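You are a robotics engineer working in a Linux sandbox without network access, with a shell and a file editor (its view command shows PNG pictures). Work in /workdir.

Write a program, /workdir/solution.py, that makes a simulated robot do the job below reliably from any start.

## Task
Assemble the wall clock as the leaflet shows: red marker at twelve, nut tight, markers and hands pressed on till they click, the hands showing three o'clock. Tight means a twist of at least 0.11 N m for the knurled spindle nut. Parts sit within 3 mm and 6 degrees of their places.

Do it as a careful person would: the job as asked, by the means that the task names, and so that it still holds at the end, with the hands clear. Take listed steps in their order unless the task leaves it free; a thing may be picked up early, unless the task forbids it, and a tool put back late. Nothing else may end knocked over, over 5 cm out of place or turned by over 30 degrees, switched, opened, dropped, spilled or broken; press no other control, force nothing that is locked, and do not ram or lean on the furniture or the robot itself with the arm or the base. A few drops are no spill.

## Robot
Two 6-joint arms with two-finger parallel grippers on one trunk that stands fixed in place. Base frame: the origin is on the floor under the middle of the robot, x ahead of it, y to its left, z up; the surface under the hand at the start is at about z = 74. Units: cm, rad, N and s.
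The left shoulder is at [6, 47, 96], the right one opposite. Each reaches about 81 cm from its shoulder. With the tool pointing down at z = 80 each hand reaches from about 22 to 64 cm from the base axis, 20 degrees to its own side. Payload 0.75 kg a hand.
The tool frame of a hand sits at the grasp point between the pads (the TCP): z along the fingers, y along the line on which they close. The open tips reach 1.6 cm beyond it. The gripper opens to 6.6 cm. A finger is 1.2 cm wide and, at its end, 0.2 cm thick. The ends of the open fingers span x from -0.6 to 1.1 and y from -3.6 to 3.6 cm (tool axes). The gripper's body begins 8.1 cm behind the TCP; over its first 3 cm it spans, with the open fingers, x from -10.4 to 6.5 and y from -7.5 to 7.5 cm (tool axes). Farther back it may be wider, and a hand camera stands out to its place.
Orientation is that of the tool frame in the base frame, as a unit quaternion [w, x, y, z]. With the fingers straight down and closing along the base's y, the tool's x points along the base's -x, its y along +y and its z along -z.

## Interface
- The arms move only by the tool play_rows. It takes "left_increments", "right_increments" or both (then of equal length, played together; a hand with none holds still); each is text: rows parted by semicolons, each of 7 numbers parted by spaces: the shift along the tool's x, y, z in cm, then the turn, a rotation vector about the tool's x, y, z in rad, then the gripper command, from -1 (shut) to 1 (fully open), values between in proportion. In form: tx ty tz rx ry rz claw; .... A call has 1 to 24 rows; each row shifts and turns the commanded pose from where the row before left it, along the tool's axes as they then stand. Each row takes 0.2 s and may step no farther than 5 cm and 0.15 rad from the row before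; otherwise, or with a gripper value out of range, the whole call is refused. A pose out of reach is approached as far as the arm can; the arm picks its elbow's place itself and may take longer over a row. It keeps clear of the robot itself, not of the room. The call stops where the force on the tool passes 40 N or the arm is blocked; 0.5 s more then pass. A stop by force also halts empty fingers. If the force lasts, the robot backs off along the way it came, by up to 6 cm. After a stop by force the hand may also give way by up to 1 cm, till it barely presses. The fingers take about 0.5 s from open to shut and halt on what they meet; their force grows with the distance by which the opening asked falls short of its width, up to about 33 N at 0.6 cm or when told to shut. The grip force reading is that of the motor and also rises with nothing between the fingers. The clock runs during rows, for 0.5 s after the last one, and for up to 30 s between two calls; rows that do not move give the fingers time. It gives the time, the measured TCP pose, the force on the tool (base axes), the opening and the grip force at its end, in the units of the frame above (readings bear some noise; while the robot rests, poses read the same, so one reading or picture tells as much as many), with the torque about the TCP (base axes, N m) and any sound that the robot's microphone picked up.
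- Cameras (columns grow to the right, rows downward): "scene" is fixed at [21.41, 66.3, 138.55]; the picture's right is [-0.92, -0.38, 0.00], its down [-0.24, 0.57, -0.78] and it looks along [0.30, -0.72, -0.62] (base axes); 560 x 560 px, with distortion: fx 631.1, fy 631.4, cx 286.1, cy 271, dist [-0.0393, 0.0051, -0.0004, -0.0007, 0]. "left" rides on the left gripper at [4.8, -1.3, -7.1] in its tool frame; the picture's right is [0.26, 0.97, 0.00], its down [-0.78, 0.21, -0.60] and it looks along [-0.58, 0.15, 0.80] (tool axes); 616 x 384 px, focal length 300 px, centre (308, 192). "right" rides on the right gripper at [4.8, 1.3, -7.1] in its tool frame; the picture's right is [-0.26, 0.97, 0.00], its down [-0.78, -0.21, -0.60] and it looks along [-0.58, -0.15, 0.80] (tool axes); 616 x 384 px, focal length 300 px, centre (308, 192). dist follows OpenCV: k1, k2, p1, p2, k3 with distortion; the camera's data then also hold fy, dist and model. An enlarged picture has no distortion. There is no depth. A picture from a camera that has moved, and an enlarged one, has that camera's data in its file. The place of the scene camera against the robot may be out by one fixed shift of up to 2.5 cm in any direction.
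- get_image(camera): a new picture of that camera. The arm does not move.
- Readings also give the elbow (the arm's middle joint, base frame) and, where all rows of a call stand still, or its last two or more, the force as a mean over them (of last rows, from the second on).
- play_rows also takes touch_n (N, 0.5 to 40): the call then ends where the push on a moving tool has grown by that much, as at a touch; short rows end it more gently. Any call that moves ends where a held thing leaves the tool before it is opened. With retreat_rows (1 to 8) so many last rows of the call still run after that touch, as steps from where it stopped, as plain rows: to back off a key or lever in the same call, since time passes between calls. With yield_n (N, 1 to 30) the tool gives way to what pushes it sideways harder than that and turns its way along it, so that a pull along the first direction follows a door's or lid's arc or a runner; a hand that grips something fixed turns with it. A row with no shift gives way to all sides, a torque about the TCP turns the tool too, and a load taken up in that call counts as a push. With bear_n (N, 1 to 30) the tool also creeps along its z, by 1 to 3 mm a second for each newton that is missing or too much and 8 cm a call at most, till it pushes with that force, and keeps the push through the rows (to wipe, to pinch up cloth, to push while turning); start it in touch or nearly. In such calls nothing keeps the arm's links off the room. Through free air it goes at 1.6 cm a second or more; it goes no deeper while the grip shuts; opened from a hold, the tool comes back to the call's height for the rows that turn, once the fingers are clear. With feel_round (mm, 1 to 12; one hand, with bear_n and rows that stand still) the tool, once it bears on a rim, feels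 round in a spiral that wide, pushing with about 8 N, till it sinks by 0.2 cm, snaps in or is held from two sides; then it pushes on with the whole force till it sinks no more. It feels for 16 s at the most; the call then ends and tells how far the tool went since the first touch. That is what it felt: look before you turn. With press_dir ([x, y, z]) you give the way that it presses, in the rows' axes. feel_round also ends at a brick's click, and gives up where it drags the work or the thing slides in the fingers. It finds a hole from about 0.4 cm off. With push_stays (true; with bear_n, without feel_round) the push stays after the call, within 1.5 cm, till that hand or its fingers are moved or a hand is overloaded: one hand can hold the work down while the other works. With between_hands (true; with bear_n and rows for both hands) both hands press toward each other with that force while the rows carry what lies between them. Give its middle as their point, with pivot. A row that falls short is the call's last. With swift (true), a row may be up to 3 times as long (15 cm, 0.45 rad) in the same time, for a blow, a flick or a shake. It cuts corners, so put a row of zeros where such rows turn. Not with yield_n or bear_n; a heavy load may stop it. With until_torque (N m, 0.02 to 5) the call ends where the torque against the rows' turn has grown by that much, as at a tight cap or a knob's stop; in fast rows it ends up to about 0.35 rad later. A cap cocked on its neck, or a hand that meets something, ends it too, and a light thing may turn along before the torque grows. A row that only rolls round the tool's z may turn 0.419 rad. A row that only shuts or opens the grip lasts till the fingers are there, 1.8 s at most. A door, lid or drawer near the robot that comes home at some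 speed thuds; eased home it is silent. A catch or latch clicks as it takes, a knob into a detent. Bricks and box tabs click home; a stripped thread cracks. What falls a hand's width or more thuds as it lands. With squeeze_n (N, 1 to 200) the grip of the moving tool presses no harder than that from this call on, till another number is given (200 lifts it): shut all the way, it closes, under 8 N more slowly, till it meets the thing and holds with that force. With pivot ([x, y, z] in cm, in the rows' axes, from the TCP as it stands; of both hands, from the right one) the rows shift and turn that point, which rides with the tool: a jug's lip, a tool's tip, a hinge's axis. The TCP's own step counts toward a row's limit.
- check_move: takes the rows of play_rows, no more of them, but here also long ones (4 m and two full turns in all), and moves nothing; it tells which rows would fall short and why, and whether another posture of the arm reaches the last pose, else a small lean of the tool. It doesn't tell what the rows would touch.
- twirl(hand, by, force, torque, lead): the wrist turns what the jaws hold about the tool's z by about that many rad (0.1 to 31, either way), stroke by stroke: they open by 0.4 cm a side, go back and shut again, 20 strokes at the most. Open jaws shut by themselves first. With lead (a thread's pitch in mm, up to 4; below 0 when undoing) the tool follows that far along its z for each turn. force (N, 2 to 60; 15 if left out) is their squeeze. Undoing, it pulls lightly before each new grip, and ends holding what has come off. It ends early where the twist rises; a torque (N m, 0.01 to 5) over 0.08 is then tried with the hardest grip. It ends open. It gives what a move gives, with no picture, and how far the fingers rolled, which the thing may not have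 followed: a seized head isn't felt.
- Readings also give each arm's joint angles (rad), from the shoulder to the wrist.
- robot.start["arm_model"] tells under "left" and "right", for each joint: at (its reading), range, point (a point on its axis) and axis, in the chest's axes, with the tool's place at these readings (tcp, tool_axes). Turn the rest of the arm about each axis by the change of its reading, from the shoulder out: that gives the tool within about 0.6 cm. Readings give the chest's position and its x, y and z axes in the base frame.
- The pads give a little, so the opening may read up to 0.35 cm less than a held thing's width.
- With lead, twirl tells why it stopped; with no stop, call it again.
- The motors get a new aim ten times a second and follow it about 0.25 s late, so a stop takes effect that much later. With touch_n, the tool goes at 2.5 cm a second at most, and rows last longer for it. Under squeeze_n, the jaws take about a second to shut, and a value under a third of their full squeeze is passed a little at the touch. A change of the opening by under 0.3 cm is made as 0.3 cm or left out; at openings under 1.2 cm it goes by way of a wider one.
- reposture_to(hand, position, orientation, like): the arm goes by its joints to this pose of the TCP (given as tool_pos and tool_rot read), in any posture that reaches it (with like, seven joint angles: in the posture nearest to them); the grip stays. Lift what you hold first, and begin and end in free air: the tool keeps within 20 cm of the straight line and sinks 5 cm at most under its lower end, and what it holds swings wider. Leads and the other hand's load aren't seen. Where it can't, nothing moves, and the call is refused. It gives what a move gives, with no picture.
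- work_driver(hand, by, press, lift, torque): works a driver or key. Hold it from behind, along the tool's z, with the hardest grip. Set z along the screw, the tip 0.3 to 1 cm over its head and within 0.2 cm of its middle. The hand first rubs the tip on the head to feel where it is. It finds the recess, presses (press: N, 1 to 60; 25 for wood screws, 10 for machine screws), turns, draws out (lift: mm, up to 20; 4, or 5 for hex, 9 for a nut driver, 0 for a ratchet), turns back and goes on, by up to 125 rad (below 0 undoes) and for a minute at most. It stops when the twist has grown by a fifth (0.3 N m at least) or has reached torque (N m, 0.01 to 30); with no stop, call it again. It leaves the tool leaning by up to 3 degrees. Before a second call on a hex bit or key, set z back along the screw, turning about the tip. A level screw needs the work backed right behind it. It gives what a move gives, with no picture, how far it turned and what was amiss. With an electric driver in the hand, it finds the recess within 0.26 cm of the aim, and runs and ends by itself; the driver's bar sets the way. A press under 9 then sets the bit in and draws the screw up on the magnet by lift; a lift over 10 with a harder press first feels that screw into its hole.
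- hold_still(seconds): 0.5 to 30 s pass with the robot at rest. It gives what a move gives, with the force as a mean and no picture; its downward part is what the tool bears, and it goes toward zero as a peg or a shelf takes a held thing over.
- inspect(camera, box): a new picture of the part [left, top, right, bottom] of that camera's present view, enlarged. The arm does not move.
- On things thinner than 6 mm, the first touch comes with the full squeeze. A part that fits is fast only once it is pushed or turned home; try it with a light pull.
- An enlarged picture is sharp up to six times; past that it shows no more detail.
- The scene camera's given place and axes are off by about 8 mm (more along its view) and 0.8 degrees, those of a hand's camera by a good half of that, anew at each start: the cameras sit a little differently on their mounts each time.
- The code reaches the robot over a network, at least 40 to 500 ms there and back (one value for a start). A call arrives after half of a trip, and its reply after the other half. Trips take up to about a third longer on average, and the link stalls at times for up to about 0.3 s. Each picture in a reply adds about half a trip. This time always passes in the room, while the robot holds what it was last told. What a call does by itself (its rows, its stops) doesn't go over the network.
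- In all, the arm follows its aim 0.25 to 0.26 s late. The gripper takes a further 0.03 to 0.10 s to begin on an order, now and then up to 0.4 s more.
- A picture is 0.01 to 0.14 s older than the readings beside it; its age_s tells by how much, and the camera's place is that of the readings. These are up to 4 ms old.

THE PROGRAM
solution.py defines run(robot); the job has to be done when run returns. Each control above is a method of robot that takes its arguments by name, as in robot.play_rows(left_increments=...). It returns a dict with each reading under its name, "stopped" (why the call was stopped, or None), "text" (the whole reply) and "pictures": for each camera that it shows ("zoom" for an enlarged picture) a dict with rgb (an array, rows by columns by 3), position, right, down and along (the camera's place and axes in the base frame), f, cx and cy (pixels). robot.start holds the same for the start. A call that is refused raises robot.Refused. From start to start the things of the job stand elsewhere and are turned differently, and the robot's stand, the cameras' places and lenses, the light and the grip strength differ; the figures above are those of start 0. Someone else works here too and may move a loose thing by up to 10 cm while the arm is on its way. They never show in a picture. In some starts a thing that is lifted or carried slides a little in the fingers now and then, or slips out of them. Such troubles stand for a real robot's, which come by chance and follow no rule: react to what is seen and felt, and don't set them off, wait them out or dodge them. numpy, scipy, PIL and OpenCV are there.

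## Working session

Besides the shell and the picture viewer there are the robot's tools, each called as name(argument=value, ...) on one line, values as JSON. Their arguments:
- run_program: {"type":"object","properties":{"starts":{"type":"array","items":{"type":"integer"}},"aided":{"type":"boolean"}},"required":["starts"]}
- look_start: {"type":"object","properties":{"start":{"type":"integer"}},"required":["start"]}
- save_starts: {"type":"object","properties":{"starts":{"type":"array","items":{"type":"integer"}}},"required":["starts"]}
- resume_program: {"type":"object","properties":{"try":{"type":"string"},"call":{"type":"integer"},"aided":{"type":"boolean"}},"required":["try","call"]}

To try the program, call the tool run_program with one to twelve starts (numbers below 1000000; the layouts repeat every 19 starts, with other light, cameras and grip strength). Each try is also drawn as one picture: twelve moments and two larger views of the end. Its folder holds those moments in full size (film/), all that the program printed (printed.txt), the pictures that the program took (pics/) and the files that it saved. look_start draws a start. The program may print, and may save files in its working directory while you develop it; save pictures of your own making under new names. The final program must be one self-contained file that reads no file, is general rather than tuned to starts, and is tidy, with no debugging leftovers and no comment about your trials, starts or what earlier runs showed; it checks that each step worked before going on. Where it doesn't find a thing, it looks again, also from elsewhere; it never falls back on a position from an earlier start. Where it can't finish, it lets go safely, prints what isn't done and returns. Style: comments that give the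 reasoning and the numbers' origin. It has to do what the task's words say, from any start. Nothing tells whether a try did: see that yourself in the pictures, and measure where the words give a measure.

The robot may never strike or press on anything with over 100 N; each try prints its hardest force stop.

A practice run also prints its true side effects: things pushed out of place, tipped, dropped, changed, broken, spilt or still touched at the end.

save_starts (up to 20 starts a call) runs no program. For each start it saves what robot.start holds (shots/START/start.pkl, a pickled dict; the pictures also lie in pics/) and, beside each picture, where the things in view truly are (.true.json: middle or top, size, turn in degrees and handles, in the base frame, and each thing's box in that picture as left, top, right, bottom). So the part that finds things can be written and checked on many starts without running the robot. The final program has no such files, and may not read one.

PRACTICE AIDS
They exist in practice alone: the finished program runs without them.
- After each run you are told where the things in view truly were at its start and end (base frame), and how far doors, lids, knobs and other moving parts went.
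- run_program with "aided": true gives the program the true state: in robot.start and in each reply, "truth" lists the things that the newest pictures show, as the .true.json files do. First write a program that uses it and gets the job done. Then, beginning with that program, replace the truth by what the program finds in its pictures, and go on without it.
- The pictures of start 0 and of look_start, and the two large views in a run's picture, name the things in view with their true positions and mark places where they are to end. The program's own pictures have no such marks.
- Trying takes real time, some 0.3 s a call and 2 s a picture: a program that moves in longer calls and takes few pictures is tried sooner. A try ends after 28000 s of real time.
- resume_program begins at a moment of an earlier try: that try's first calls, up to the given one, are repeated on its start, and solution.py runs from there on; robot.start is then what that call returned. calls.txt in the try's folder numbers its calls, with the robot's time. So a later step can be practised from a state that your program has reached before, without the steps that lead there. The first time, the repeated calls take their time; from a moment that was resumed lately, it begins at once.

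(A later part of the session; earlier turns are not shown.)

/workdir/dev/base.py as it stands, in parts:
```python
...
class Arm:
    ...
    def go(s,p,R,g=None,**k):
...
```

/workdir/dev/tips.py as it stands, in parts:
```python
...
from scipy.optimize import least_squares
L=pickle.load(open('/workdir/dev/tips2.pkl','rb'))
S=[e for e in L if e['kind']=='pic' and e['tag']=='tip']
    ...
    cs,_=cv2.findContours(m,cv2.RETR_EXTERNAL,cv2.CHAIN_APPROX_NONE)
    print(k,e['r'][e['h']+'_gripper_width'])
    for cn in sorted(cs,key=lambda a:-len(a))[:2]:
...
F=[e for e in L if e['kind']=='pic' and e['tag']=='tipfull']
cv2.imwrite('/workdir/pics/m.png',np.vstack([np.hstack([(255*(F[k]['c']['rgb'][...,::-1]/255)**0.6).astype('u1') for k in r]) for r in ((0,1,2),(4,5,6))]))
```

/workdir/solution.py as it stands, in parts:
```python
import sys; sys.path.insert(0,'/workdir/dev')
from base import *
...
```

```bash
cd /workdir
mkdir -p dev/src; cat > dev/build.sh <<'E'
#!/bin/bash
cd /workdir/dev; python3 - <<'P'
import glob
open('clock.py','w').write('\n\n\n'.join(open(f).read().strip('\n') for f in sorted(glob.glob('src/*.py')))+'\n')
P
python3 -m py_compile clock.py
E
chmod +x dev/build.sh
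cat > dev/src/10_geometry.py <<'E'
import cv2
import numpy as np
from scipy.optimize import least_squares
from scipy.spatial.transform import Rotation

UP = np.array([0.0, 0.0, 1.0])
rad, deg, norm = np.radians, np.degrees, np.linalg.norm


class Trouble(Exception):
    """A step did not work; the caller looks again and has another go."""


# --------------------------------------------------------------------------
# Poses: 4 x 4 matrices, in cm
# --------------------------------------------------------------------------

def pose(p=(0, 0, 0), R=None):
    T = np.eye(4)
    T[:3, 3] = p
    if R is not None:
        T[:3, :3] = R
    return T


def turn(axis, angle):
    """A turn by `angle` degrees about axis 0, 1 or 2."""
    c, s = np.cos(rad(angle)), np.sin(rad(angle))
    i, j = (axis + 1) % 3, (axis + 2) % 3
    T = np.eye(4)
    T[i, i], T[i, j], T[j, i], T[j, j] = c, -s, s, c
    return T


def twist(x):
    """The pose with shift x[:3] and rotation vector x[3:]."""
    return pose(x[:3], Rotation.from_rotvec(x[3:]).as_matrix())


def untwist(T):
    return np.r_[T[:3, 3], Rotation.from_matrix(T[:3, :3]).as_rotvec()]


def inv(T):
    return pose(-T[:3, :3].T @ T[:3, 3], T[:3, :3].T)


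def apply(T, points):
    return np.asarray(points, float) @ T[:3, :3].T + T[:3, 3]


def shifted(T, by):
    return pose(by) @ T


def raised(T, by):
    return shifted(T, UP * by)


def heading(v):
    return deg(np.arctan2(v[1], v[0]))


def wrap(angle, period=360):
    return (angle + period / 2) % period - period / 2


def angle_between(a, b):
    return deg(np.arccos(np.clip(a @ b / norm(a) / norm(b), -1, 1)))


def pointing(yaw, tilt=0.0, lean=0.0):
    """Fingers down, the camera on the side away from heading `yaw`.

    With tilt > 0 the fingers point ahead along that heading, which brings the
    camera low; with tilt < 0 the block opposite the camera comes low. `lean`
    tips the closing line out of the level.
    """
    return turn(2, yaw) @ turn(0, lean) @ turn(1, 180 - tilt)


def box(x, y, z):
    return np.array([[a, b, c] for a in x for b in y for c in z], float)


def drum(*rings):
    """Points of a convex turned piece, from (radius, z) rings."""
    a = np.linspace(0, 2 * np.pi, 40, endpoint=False)
    return np.vstack([np.c_[r * np.cos(a), r * np.sin(a), z + 0 * a] for r, z in rings])
E
cat > dev/src/30_view.py <<'E'
# --------------------------------------------------------------------------
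# Pictures, and fitting the outline of a known shape to them
# --------------------------------------------------------------------------

class View:
    """A picture, the pose of its camera, and the pixels that the hand hides."""

    def __init__(self, picture, camera):
        self.rgb = picture["rgb"]
        self.f = picture["f"]
        # The given centre counts from the picture's edge, arrays from the
        # middle of the first pixel.
        self.centre = np.array([picture["cx"], picture["cy"]]) - 0.5
        self.camera = camera
        self.hidden = np.zeros(self.rgb.shape[:2], np.uint8)
        self.maps = {}

    def project(self, points):
        c = (np.asarray(points) - self.camera[:3, 3]) @ self.camera[:3, :3]
        return c[..., :2] / np.maximum(c[..., 2:], 0.3) * self.f + self.centre

    def on_plane(self, uv, plane):
        """Where pixels' rays meet z = 0 of the frame `plane`, in that frame."""
        T = inv(plane) @ self.camera
        uv = (np.atleast_2d(uv) - self.centre) / self.f
        rays = np.c_[uv, np.ones(len(uv))] @ T[:3, :3].T
        return T[:3, 3] - rays * T[2, 3] / np.minimum(rays[:, 2:], -1e-3)

    def cover(self, pieces, T, margin):
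        """The mask of convex pieces at pose T, grown by `margin` pixels."""
        mask = np.zeros_like(self.hidden)
        for piece in pieces:
            hull = cv2.convexHull(np.round(self.project(apply(T, piece))).astype(np.int32))
            cv2.fillConvexPoly(mask, hull, 1)
            if margin >= 1:
                cv2.polylines(mask, [hull], True, 1, int(2 * margin))
        return mask

    def shows(self, uv):
        u, v = np.round(np.atleast_2d(uv)).astype(int).T
        h, w = self.hidden.shape
        inside = (u > 1) & (v > 1) & (u < w - 2) & (v < h - 2)
        return inside & (self.hidden[v.clip(0, h - 1), u.clip(0, w - 1)] == 0)

    def flat(self, plane, half, scale, image=None):
        """The picture laid onto a square of `plane`, and where that is valid.

        Columns follow the plane's x and rows its -y, `scale` pixels to the cm.
        """
        n = int(2 * half * scale)
        x, y = np.meshgrid(np.arange(n) / scale - half, half - np.arange(n) / scale)
        uv = self.project(apply(plane, np.dstack([x, y, 0 * x]))).astype(np.float32)
        image = self.rgb if image is None else image
        return (cv2.remap(image, uv, None, cv2.INTER_LINEAR),
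                cv2.remap(1 - self.hidden, uv, None, cv2.INTER_NEAREST))

    def likeness(self, colour):
        """Per pixel, about 1 on a thing of this colour and 0 on the board."""
        if colour not in self.maps:
            rgb = cv2.GaussianBlur(self.rgb.astype(np.float32), (0, 0), 0.8)
            grey = rgb.mean(2)
            if colour == "black":
                like = 1 - grey / np.median(grey[self.hidden == 0])
            else:
                like = (rgb - grey[..., None]) @ np.float32(HUES[colour]) / (grey + 20)
            self.maps[colour] = like.astype(np.float32)
        return self.maps[colour]


def outline(view, pieces, T, step=3.0):
    """Visible points of a shape's outline (its own frame), pixels and normals."""
    hulls = []
    for piece in pieces:
        uv = view.project(apply(T, piece))
        ring = cv2.convexHull(uv.astype(np.float32), returnPoints=False)[:, 0]
        side = np.roll(uv[ring], -1, 0) - uv[ring]
        length = norm(side, axis=1) + 1e-9
        hulls.append((piece[ring], uv[ring], length, side[:, ::-1] * [1, -1] / length[:, None]))
    found = []
    for k, (corners, _, length, normals) in enumerate(hulls):
        ends = np.cumsum(length)
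        at = np.arange(step / 2, min(ends[-1], 4000), step)
        i = np.searchsorted(ends, at)
        share = 1 - (ends[i] - at) / length[i]
        points = corners[i] + share[:, None] * (np.roll(corners, -1, 0)[i] - corners[i])
        uv, n = view.project(apply(T, points)), normals[i]
        keep = view.shows(uv)
        for j, (_, other, _, out) in enumerate(hulls):
            if j != k:
                keep &= ((uv + 2 * n) @ out.T - (other * out).sum(1)).max(1) > 0
        found.append(np.c_[points, uv, n][keep])
    found = np.vstack(found)
    return found[:, :3], found[:, 3:5], found[:, 5:]


def edge_profiles(view, colour, uv, normals, reach):
    """How sharply the colour ends, at each pixel within `reach` along the normals."""
    steps = np.arange(-reach - 1, reach + 2)
    at = (uv[:, None] + steps[:, None] * normals[:, None]).astype(np.float32)
    like = cv2.remap(view.likeness(colour), at, None, cv2.INTER_LINEAR,
                     borderMode=cv2.BORDER_REPLICATE)
    return like[:, :-2] - like[:, 2:]


def outline_score(views, pieces, colour, T):
    """The share of the outline (0 to 1) that lies on an edge of that colour."""
    hits = []
    for view in views:
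        _, uv, normals = outline(view, pieces, T)
        if len(uv):
            hits += list(np.clip(edge_profiles(view, colour, uv, normals, 1).max(1) / EDGE, 0, 1))
    return np.mean(hits) if len(hits) > 8 else 0.0


def fit_outline(views, pieces, colour, T, slack, reaches=(10, 7, 4, 3, 2), prior=None):
    """Move a shape from pose T till its outline lies on the pictures' edges.

    `slack` tells how far it is expected to be from `prior` (T if not given):
    three shifts in cm and three turns in degrees, about the axes of the frame
    that T is given in. Gauss-Newton, with wrong edges weighted down.
    """
    slack = np.r_[slack[:3], rad(slack[3:])] + 1e-5
    prior = T if prior is None else prior
    for reach in reaches:
        off = np.r_[T[:3, 3] - prior[:3, 3], untwist(T @ inv(prior))[3:]]
        rows, wanted, weights = [], [], []
        for view in views:
            points, uv, normals = outline(view, pieces, T)
            if not len(uv):
                continue
            profile = edge_profiles(view, colour, uv, normals, reach)
            near = 1 - 0.5 * (np.arange(-reach, reach + 1) / reach) ** 2
            k = (profile * near).argmax(1).clip(1, 2 * reach - 1)
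            a, b, c = (profile[np.arange(len(k)), k + d] for d in (-1, 0, 1))
            wanted.append(k - reach + np.clip((a - c) / np.minimum(2 * (a - 2 * b + c), -1e-6), -1, 1))
            # Neighbouring points share their errors: 40 count as independent.
            weights.append(np.clip(b / EDGE, 0, 1) ** 2 * min(1, 40 / len(k)))
            arms = points @ T[:3, :3].T
            moves = [e + 0 * arms for e in np.eye(3)] + [np.cross(e, arms) for e in np.eye(3)]
            rows.append(np.stack([((view.project(arms + T[:3, 3] + 1e-3 * m) - uv) * normals).sum(1)
                                  for m in moves], 1) * 1e3)
        if not rows:
            break
        J, e, w = np.vstack(rows), np.concatenate(wanted), np.concatenate(weights)
        x = np.zeros(6)
        for spread in (reach, reach / 2, reach / 4, reach / 4):
            trust = w / (1 + ((e - J @ x) / spread) ** 2) ** 2
            x = np.linalg.solve((J.T * trust) @ J + np.diag(slack ** -2),
                                (J.T * trust) @ e - off / slack ** 2)
        T = pose(T[:3, 3] + x[:3], twist(x)[:3, :3] @ T[:3, :3])
    return T
E
cat > dev/src/20_shapes.py <<'E'
EDGE = 0.1
HUES = {}
E
dev/build.sh; cat > dev/fingerfit.py <<'E'
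import sys,pickle; sys.path.insert(0,'/workdir/dev')
from clock import *
np.set_printoptions(precision=3,suppress=True,linewidth=200)
L=pickle.load(open('/workdir/dev/tips2.pkl','rb'))
S=[e for e in L if e['kind']=='pic' and e['tag']=='tip']
MOUNT={'left':pose([4.6,-1.24,-8.6],Rotation.from_euler('ZXZ',[-104.9,36.67,180],degrees=True).as_matrix()),'right':pose([4.6,1.27,-8.6],Rotation.from_euler('ZXZ',[-75.2,36.65,180],degrees=True).as_matrix())}
def fing(s,w,D=3.0):
    hw,g0,t0,a,b,c,d=s
    return [np.vstack([box([-hw,hw],[k*(w/2+g0),k*(w/2+g0+t0)],[0]),box([-hw-D*b,hw+D*a],[k*(w/2+g0+D*c),k*(w/2+g0+t0+D*d)],[-D])]) for k in (-1,1)]
sh=np.array([0.4,0,0.13,0.25,0.35,0.08,0.38])
picks={0:[(108,106.5),(105.5,166),(515.9,204.6),(491.9,253.1)],4:[(93.6,225.1),(123.1,276.6),(541,119),(543,184)]}
T={}
for k,h in ((0,'left'),(4,'right')):
    v=View(S[k]['c'],MOUNT[h]); P=np.array([[.4,-3.3,0],[-.4,-3.3,0],[.4,3.3,0],[-.4,3.3,0]])
    x=least_squares(lambda x:np.r_[(v.project(apply(twist(x),P))-picks[k]).ravel(),x[3:]*100],np.zeros(6)); print(x.x,x.fun.round(1)); T[h]=x.x
for it,reach in enumerate((14,10,6,4,3,3)):
    obs=[]
    for k in (0,1,2,4,5,6):
        h=S[k]['h']; w=S[k]['r'][h+'_gripper_width']; v=View(S[k]['c'],MOUNT[h]); v.hidden[:]=0
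        F=fing(sh,w)
        for j in (0,1):
            p,uv,n=outline(v,[F[j]],twist(T[h])); kk=p[:,2]>-2.5; p,uv,n=p[kk],uv[kk],n[kk]
            pr=edge_profiles(v,'black',uv,n,reach); i=pr.argmax(1).clip(1,2*reach-1); a,b,c=(pr[np.arange(len(i)),i+d] for d in (-1,0,1))
            e=i-reach+np.clip((a-c)/np.minimum(2*(a-2*b+c),-1e-6),-1,1); g=b>0.08
            obs.append((h,w,j,v,(uv+e[:,None]*n)[g]))
    def res(x):
        o=[]
        for h,w,j,v,U in obs:
            uv=v.project(apply(twist(x[7:13] if h=='left' else x[13:19]),fing(x[:7],w)[j])); ring=cv2.convexHull(uv.astype('f4'),returnPoints=False)[:,0]
            sd=np.roll(uv[ring],-1,0)-uv[ring]; n=sd[:,::-1]*[1,-1]/norm(sd,axis=1)[:,None]
            o+=list((U@n.T-(uv[ring]*n).sum(1)).max(1))
        return np.r_[o,x[10:13]*100,x[16:19]*100]
    r=least_squares(res,np.r_[sh,T['left'],T['right']],loss='cauchy',f_scale=max(0.3,reach/5)); x=r.x
    sh,T['left'],T['right']=x[:7],x[7:13],x[13:]
    print(sh,[np.r_[t[:3],deg(t[3:])] for t in T.values()],np.median(np.abs(r.fun)))
ims=[]
for k in (0,1,2,4,5,6):
    h=S[k]['h']; v=View(S[k]['c'],MOUNT[h]); im=(255*(v.rgb[...,::-1]/255)**0.7).astype('u1').copy()
    for u in outline(v,fing(sh,S[k]['r'][h+'_gripper_width'],5),twist(T[h]),6)[1]: cv2.circle(im,tuple(np.round(u).astype(int)),1,(0,0,255),-1)
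    ims.append(im)
cv2.imwrite('/workdir/pics/m.png',np.vstack([np.hstack(ims[:3]),np.hstack(ims[3:])]))
E
python3 dev/fingerfit.py
```

```text
[-0.091 -0.127  0.169  0.006 -0.021  0.001] [-0.3  5.6 -0.9 -6.1 -1.3  4.8  2.7 -4.7  0.6 -2.1  0.1]
[ 0.182 -0.072 -0.776 -0.009 -0.024 -0.004] [ 2.2  5.  -3.8 -5.  -0.1  6.2  1.4 -6.8 -0.9 -2.4 -0.4]
[ 0.501 -0.009  0.169  0.194  0.36   0.101  0.452] [array([-0.107, -0.132,  0.202,  0.26 , -0.499, -0.159]), array([ 0.155, -0.067, -0.729, -0.056, -0.144,  0.076])] 0.17287717014868953
[ 0.501 -0.008  0.167  0.195  0.356  0.099  0.454] [array([-0.107, -0.132,  0.2  ,  0.306, -0.429, -0.142]), array([ 0.156, -0.067, -0.73 , -0.083, -0.039,  0.066])] 0.14739100590325727
[ 0.501 -0.009  0.167  0.194  0.352  0.098  0.454] [array([-0.107, -0.132,  0.199,  0.339, -0.473, -0.119]), array([ 0.156, -0.066, -0.731, -0.077, -0.067,  0.065])] 0.1301119855008892
[ 0.501 -0.009  0.169  0.193  0.352  0.097  0.453] [array([-0.107, -0.132,  0.197,  0.346, -0.561, -0.113]), array([ 0.156, -0.066, -0.732, -0.072, -0.143,  0.067])] 0.11714722503094777
[ 0.501 -0.009  0.17   0.192  0.352  0.097  0.452] [array([-0.107, -0.132,  0.197,  0.346, -0.602, -0.113]), array([ 0.157, -0.066, -0.733, -0.077, -0.176,  0.063])] 0.113056455453318
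[ 0.5   -0.009  0.171  0.192  0.353  0.097  0.452] [array([-0.107, -0.132,  0.197,  0.344, -0.619, -0.115]), array([ 0.157, -0.066, -0.733, -0.075, -0.194,  0.064])] 0.11272008054160665
```

View /workdir/pics/m.png

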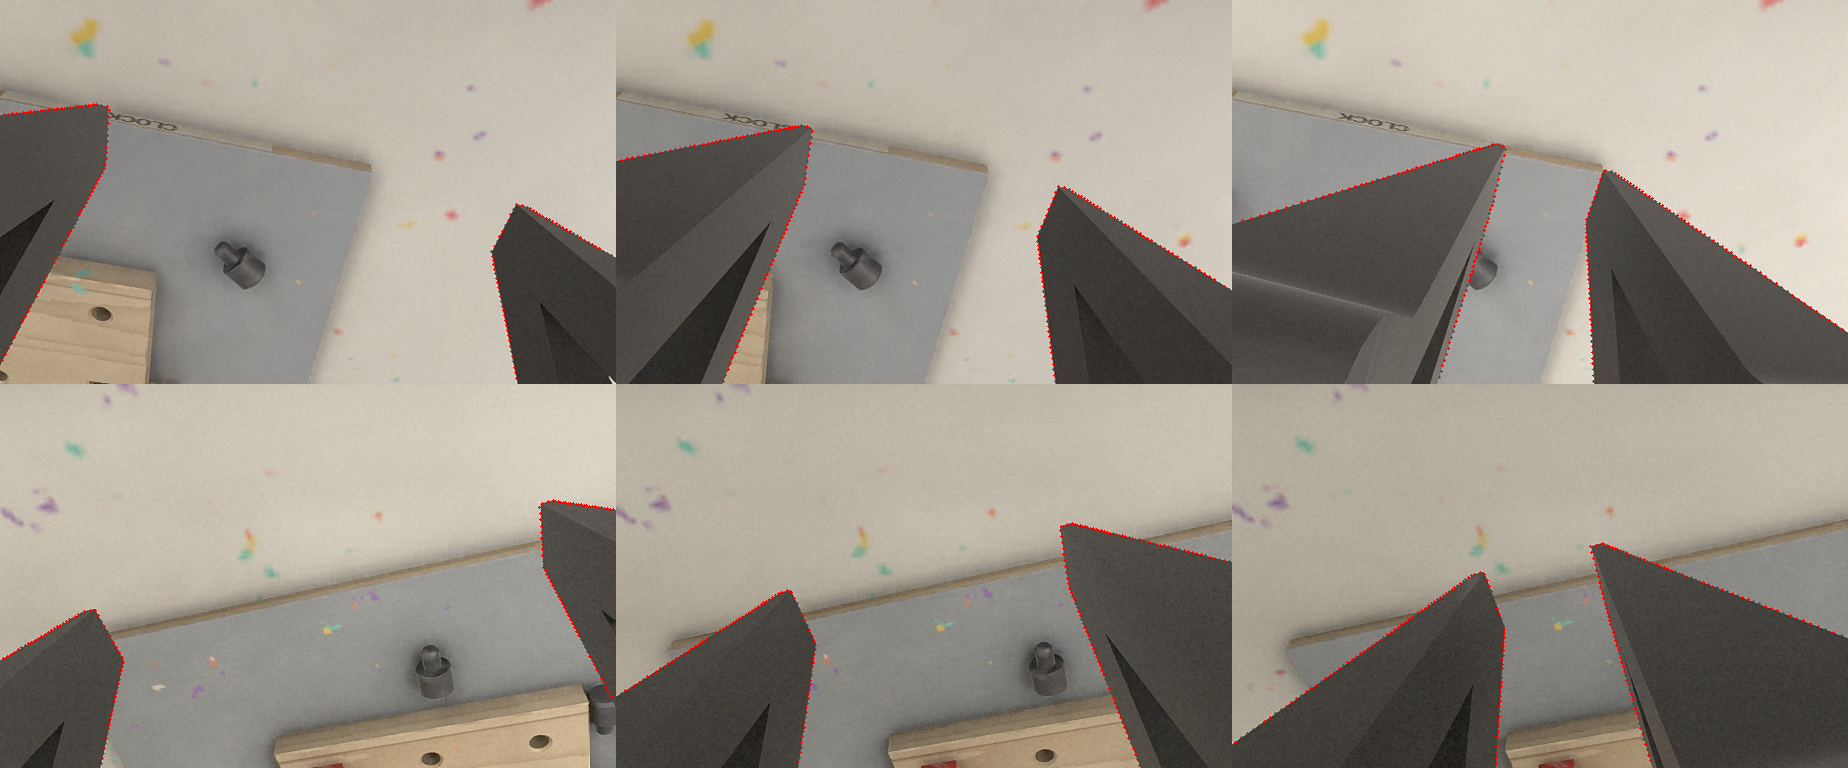

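```bash
cd /workdir; ls; ls dev dev/src; cat dev/build.sh
```

```text
dev
mont.py
pics
runs
shots
solution.py
start0
dev:
__pycache__
base.py
build.sh
cal1.pkl
cal1.py
cal2.py
cal3.py
clock.py
fingerfit.py
kin.py
src
stiff.py
tips.py
tips2.pkl

dev/src:
10_geometry.py
20_shapes.py
30_view.py
#!/bin/bash
cd /workdir/dev; python3 - <<'P'
import glob
open('clock.py','w').write('\n\n\n'.join(open(f).read().strip('\n') for f in sorted(glob.glob('src/*.py')))+'\n')
P
python3 -m py_compile clock.py
```

```bash
cd /workdir; cat dev/src/*.py; cat dev/kin.py dev/base.py
```

```text
import cv2
import numpy as np
from scipy.optimize import least_squares
from scipy.spatial.transform import Rotation

UP = np.array([0.0, 0.0, 1.0])
rad, deg, norm = np.radians, np.degrees, np.linalg.norm


class Trouble(Exception):
    """A step did not work; the caller looks again and has another go."""


# --------------------------------------------------------------------------
# Poses: 4 x 4 matrices, in cm
# --------------------------------------------------------------------------

def pose(p=(0, 0, 0), R=None):
    T = np.eye(4)
    T[:3, 3] = p
    if R is not None:
        T[:3, :3] = R
    return T


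def turn(axis, angle):
    """A turn by `angle` degrees about axis 0, 1 or 2."""
    c, s = np.cos(rad(angle)), np.sin(rad(angle))
    i, j = (axis + 1) % 3, (axis + 2) % 3
    T = np.eye(4)
    T[i, i], T[i, j], T[j, i], T[j, j] = c, -s, s, c
    return T


def twist(x):
    """The pose with shift x[:3] and rotation vector x[3:]."""
    return pose(x[:3], Rotation.from_rotvec(x[3:]).as_matrix())


def untwist(T):
    return np.r_[T[:3, 3], Rotation.from_matrix(T[:3, :3]).as_rotvec()]


def inv(T):
    return pose(-T[:3, :3].T @ T[:3, 3], T[:3, :3].T)


def apply(T, points):
    return np.asarray(points, float) @ T[:3, :3].T + T[:3, 3]


def shifted(T, by):
    return pose(by) @ T


def raised(T, by):
    return shifted(T, UP * by)


def heading(v):
    return deg(np.arctan2(v[1], v[0]))


def wrap(angle, period=360):
    return (angle + period / 2) % period - period / 2


def angle_between(a, b):
    return deg(np.arccos(np.clip(a @ b / norm(a) / norm(b), -1, 1)))


def pointing(yaw, tilt=0.0, lean=0.0):
    """Fingers down, the camera on the side away from heading `yaw`.

    With tilt > 0 the fingers point ahead along that heading, which brings the
    camera low; with tilt < 0 the block opposite the camera comes low. `lean`
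    tips the closing line out of the level.
    """
    return turn(2, yaw) @ turn(0, lean) @ turn(1, 180 - tilt)


def box(x, y, z):
    return np.array([[a, b, c] for a in x for b in y for c in z], float)


def drum(*rings):
    """Points of a convex turned piece, from (radius, z) rings."""
    a = np.linspace(0, 2 * np.pi, 40, endpoint=False)
    return np.vstack([np.c_[r * np.cos(a), r * np.sin(a), z + 0 * a] for r, z in rings])
EDGE = 0.1
HUES = {}
# --------------------------------------------------------------------------
# Pictures, and fitting the outline of a known shape to them
# --------------------------------------------------------------------------

class View:
    """A picture, the pose of its camera, and the pixels that the hand hides."""

    def __init__(self, picture, camera):
        self.rgb = picture["rgb"]
        self.f = picture["f"]
        # The given centre counts from the picture's edge, arrays from the
        # middle of the first pixel.
        self.centre = np.array([picture["cx"], picture["cy"]]) - 0.5
        self.camera = camera
        self.hidden = np.zeros(self.rgb.shape[:2], np.uint8)
        self.maps = {}

    def project(self, points):
        c = (np.asarray(points) - self.camera[:3, 3]) @ self.camera[:3, :3]
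        return c[..., :2] / np.maximum(c[..., 2:], 0.3) * self.f + self.centre

    def on_plane(self, uv, plane):
        """Where pixels' rays meet z = 0 of the frame `plane`, in that frame."""
        T = inv(plane) @ self.camera
        uv = (np.atleast_2d(uv) - self.centre) / self.f
        rays = np.c_[uv, np.ones(len(uv))] @ T[:3, :3].T
        return T[:3, 3] - rays * T[2, 3] / np.minimum(rays[:, 2:], -1e-3)

    def cover(self, pieces, T, margin):
        """The mask of convex pieces at pose T, grown by `margin` pixels."""
        mask = np.zeros_like(self.hidden)
        for piece in pieces:
            hull = cv2.convexHull(np.round(self.project(apply(T, piece))).astype(np.int32))
            cv2.fillConvexPoly(mask, hull, 1)
            if margin >= 1:
                cv2.polylines(mask, [hull], True, 1, int(2 * margin))
        return mask

    def shows(self, uv):
        u, v = np.round(np.atleast_2d(uv)).astype(int).T
        h, w = self.hidden.shape
        inside = (u > 1) & (v > 1) & (u < w - 2) & (v < h - 2)
        return inside & (self.hidden[v.clip(0, h - 1), u.clip(0, w - 1)] == 0)

    def flat(self, plane, half, scale, image=None):
        """The picture laid onto a square of `plane`, and where that is valid.

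        Columns follow the plane's x and rows its -y, `scale` pixels to the cm.
        """
        n = int(2 * half * scale)
        x, y = np.meshgrid(np.arange(n) / scale - half, half - np.arange(n) / scale)
        uv = self.project(apply(plane, np.dstack([x, y, 0 * x]))).astype(np.float32)
        image = self.rgb if image is None else image
        return (cv2.remap(image, uv, None, cv2.INTER_LINEAR),
                cv2.remap(1 - self.hidden, uv, None, cv2.INTER_NEAREST))

    def likeness(self, colour):
        """Per pixel, about 1 on a thing of this colour and 0 on the board."""
        if colour not in self.maps:
            rgb = cv2.GaussianBlur(self.rgb.astype(np.float32), (0, 0), 0.8)
            grey = rgb.mean(2)
            if colour == "black":
                like = 1 - grey / np.median(grey[self.hidden == 0])
            else:
                like = (rgb - grey[..., None]) @ np.float32(HUES[colour]) / (grey + 20)
            self.maps[colour] = like.astype(np.float32)
        return self.maps[colour]


def outline(view, pieces, T, step=3.0):
    """Visible points of a shape's outline (its own frame), pixels and normals."""
    hulls = []
    for piece in pieces:
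        uv = view.project(apply(T, piece))
        ring = cv2.convexHull(uv.astype(np.float32), returnPoints=False)[:, 0]
        side = np.roll(uv[ring], -1, 0) - uv[ring]
        length = norm(side, axis=1) + 1e-9
        hulls.append((piece[ring], uv[ring], length, side[:, ::-1] * [1, -1] / length[:, None]))
    found = []
    for k, (corners, _, length, normals) in enumerate(hulls):
        ends = np.cumsum(length)
        at = np.arange(step / 2, min(ends[-1], 4000), step)
        i = np.searchsorted(ends, at)
        share = 1 - (ends[i] - at) / length[i]
        points = corners[i] + share[:, None] * (np.roll(corners, -1, 0)[i] - corners[i])
        uv, n = view.project(apply(T, points)), normals[i]
        keep = view.shows(uv)
        for j, (_, other, _, out) in enumerate(hulls):
            if j != k:
                keep &= ((uv + 2 * n) @ out.T - (other * out).sum(1)).max(1) > 0
        found.append(np.c_[points, uv, n][keep])
    found = np.vstack(found)
    return found[:, :3], found[:, 3:5], found[:, 5:]


def edge_profiles(view, colour, uv, normals, reach):
    """How sharply the colour ends, at each pixel within `reach` along the normals."""
    steps = np.arange(-reach - 1, reach + 2)
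    at = (uv[:, None] + steps[:, None] * normals[:, None]).astype(np.float32)
    like = cv2.remap(view.likeness(colour), at, None, cv2.INTER_LINEAR,
                     borderMode=cv2.BORDER_REPLICATE)
    return like[:, :-2] - like[:, 2:]


def outline_score(views, pieces, colour, T):
    """The share of the outline (0 to 1) that lies on an edge of that colour."""
    hits = []
    for view in views:
        _, uv, normals = outline(view, pieces, T)
        if len(uv):
            hits += list(np.clip(edge_profiles(view, colour, uv, normals, 1).max(1) / EDGE, 0, 1))
    return np.mean(hits) if len(hits) > 8 else 0.0


def fit_outline(views, pieces, colour, T, slack, reaches=(10, 7, 4, 3, 2), prior=None):
    """Move a shape from pose T till its outline lies on the pictures' edges.

    `slack` tells how far it is expected to be from `prior` (T if not given):
    three shifts in cm and three turns in degrees, about the axes of the frame
    that T is given in. Gauss-Newton, with wrong edges weighted down.
    """
    slack = np.r_[slack[:3], rad(slack[3:])] + 1e-5
    prior = T if prior is None else prior
    for reach in reaches:
        off = np.r_[T[:3, 3] - prior[:3, 3], untwist(T @ inv(prior))[3:]]
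        rows, wanted, weights = [], [], []
        for view in views:
            points, uv, normals = outline(view, pieces, T)
            if not len(uv):
                continue
            profile = edge_profiles(view, colour, uv, normals, reach)
            near = 1 - 0.5 * (np.arange(-reach, reach + 1) / reach) ** 2
            k = (profile * near).argmax(1).clip(1, 2 * reach - 1)
            a, b, c = (profile[np.arange(len(k)), k + d] for d in (-1, 0, 1))
            wanted.append(k - reach + np.clip((a - c) / np.minimum(2 * (a - 2 * b + c), -1e-6), -1, 1))
            # Neighbouring points share their errors: 40 count as independent.
            weights.append(np.clip(b / EDGE, 0, 1) ** 2 * min(1, 40 / len(k)))
            arms = points @ T[:3, :3].T
            moves = [e + 0 * arms for e in np.eye(3)] + [np.cross(e, arms) for e in np.eye(3)]
            rows.append(np.stack([((view.project(arms + T[:3, 3] + 1e-3 * m) - uv) * normals).sum(1)
                                  for m in moves], 1) * 1e3)
        if not rows:
            break
        J, e, w = np.vstack(rows), np.concatenate(wanted), np.concatenate(weights)
        x = np.zeros(6)
        for spread in (reach, reach / 2, reach / 4, reach / 4):
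            trust = w / (1 + ((e - J @ x) / spread) ** 2) ** 2
            x = np.linalg.solve((J.T * trust) @ J + np.diag(slack ** -2),
                                (J.T * trust) @ e - off / slack ** 2)
        T = pose(T[:3, 3] + x[:3], twist(x)[:3, :3] @ T[:3, :3])
    return T
import numpy as np
from scipy.spatial.transform import Rotation as Rot
def rx(a): c,s=np.cos(a),np.sin(a); return np.array([[1,0,0],[0,c,-s],[0,s,c]])
def ry(a): c,s=np.cos(a),np.sin(a); return np.array([[c,0,s],[0,1,0],[-s,0,c]])
def rz(a): c,s=np.cos(a),np.sin(a); return np.array([[c,-s,0],[s,c,0],[0,0,1]])
def q2R(q): return Rot.from_quat([q[1],q[2],q[3],q[0]]).as_matrix()
L1=np.hypot(30,6);A1=np.arctan2(6,30);L2=30.;L3=20.0
LO=np.array([-3.054,-1.815,0.035,-3.054,-1.8326,-3.054]);HI=np.array([3.054,1.2217,3.106,3.054,2.199,3.054])
def fk(h,q):
    m=-1 if h=='left' else 1
    S=np.array([6,-47*m,96.])
    R=rz(m*q[0]); E=S+R@ry(q[1]+A1)@[0,0,L1]
    R=R@ry(q[1]+q[2]); W=E+R@[0,0,L2]
    R=R@rz(m*q[3])@ry(q[4])@rz(m*q[5])
    return W+R@[0,0,L3],R
def ik(h,p,R):
    m=-1 if h=='left' else 1
    W=p-L3*R[:,2]-[6,-47*m,96.]
    az=np.arctan2(W[1],W[0]); r=np.hypot(W[0],W[1]); d=np.hypot(r,W[2])
    c=(L1*L1+d*d-L2*L2)/(2*L1*d)
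    if abs(c)>1: return None
    up=np.arctan2(r,W[2])-np.arccos(c)
    fo=np.arctan2(r-L1*np.sin(up),W[2]-L1*np.cos(up))
    M=(rz(az)@ry(fo)).T@R
    return np.array([m*az,up-A1,fo-up+A1,m*np.arctan2(M[1,2],M[0,2]),np.arccos(np.clip(M[2,2],-1,1)),m*np.arctan2(M[2,1],-M[2,0])])
def ok(q,mg=0.0): return q is not None and (q>LO+mg).all() and (q<HI-mg).all()
def tool(yaw,tilt=0):
    "yaw: azimuth (deg) of the tool's -x; tilt>0: fingers point along that azimuth, camera side low"
    return rz(np.radians(yaw))@ry(np.pi-np.radians(tilt))
import numpy as np, cv2, os, time, pickle
from kin import *
np.set_printoptions(precision=2,suppress=True,linewidth=200)
LOG=[]
class Arm:
    def __init__(s,robot,h):
        s.r=robot; s.h=h; s.p=np.array(robot.start[h+'_tool_pos']); s.R=q2R(robot.start[h+'_tool_rot']); s.g=1; s.last=robot.start
    def meas(s): return np.array(s.last[s.h+'_tool_pos']),q2R(s.last[s.h+'_tool_rot'])
    def play(s,poses,tail=0,quiet=False,**k):
        rows=[]
        for p,R in poses:
            rows.append([*(s.R.T@(p-s.p)),*Rot.from_matrix(s.R.T@R).as_rotvec(),s.g]); s.p,s.R=p,R
        rows+=[[0]*6+[s.g]]*tail
        for i in range(0,len(rows),24):
            r=s.r.play_rows(**{s.h+'_increments':';'.join(' '.join('%.5f'%v for v in w) for w in rows[i:i+24])},**k)
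        s.last=r; m,Rm=s.meas()
        LOG.append(dict(kind='move',h=s.h,p=s.p,R=s.R,r={a:b for a,b in r.items() if a not in('pictures',)}))
        if not quiet: print(s.h,'cmd',s.p,'err',m-s.p,'rot',np.degrees(Rot.from_matrix(Rm@s.R.T).as_rotvec()),'F',r[s.h+'_force'],'T',r[s.h+'_wrist_torque'],'w',r[s.h+'_gripper_width'],r[s.h+'_grip_force'],r['stopped'],'t',r['time'],[l for l in r['text'].split('\n') if not l.startswith(('left','right','time','chest'))])
        return r
    def line(s,p,R=None,g=None,n=None,**k):
        p=np.array(p,float); R=s.R if R is None else R
        if g is not None: s.g=g
        rv=Rot.from_matrix(s.R.T@R).as_rotvec()
        n=n or max(1,int(np.ceil(max(np.linalg.norm(p-s.p)/3,np.linalg.norm(rv)/0.14))))
        return s.play([(s.p+(p-s.p)*(i+1)/n,s.R@Rot.from_rotvec(rv*(i+1)/n).as_matrix()) for i in range(n)],**k)
    def go(s,p,R,g=None,**k):
        if g is not None: s.g=g
        a=ik(s.h,s.p,s.R); b=ik(s.h,np.array(p,float),R); assert ok(b),b
        n=1
        while True:
            P=[fk(s.h,a+(b-a)*i/n) for i in range(n+1)]
            if all(np.linalg.norm(P[i+1][0]-P[i][0])<4 and Rot.from_matrix(P[i][1].T@P[i+1][1]).magnitude()<0.145 for i in range(n)): break
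            n+=1
        return s.play(P[1:],**k)
    def pic(s,box=None,tag=''):
        r=s.r.get_image(camera=s.h) if box is None else s.r.inspect(camera=s.h,box=[int(v) for v in box])
        c=r['pictures'][s.h if box is None else 'zoom']
        LOG.append(dict(kind='pic',h=s.h,tag=tag,c=c,box=box,p=s.p,R=s.R,r={a:b for a,b in s.last.items() if a not in('pictures',)},truth=r.get('truth')))
        return c
def save(): pickle.dump(LOG,open('log.pkl','wb'))
```

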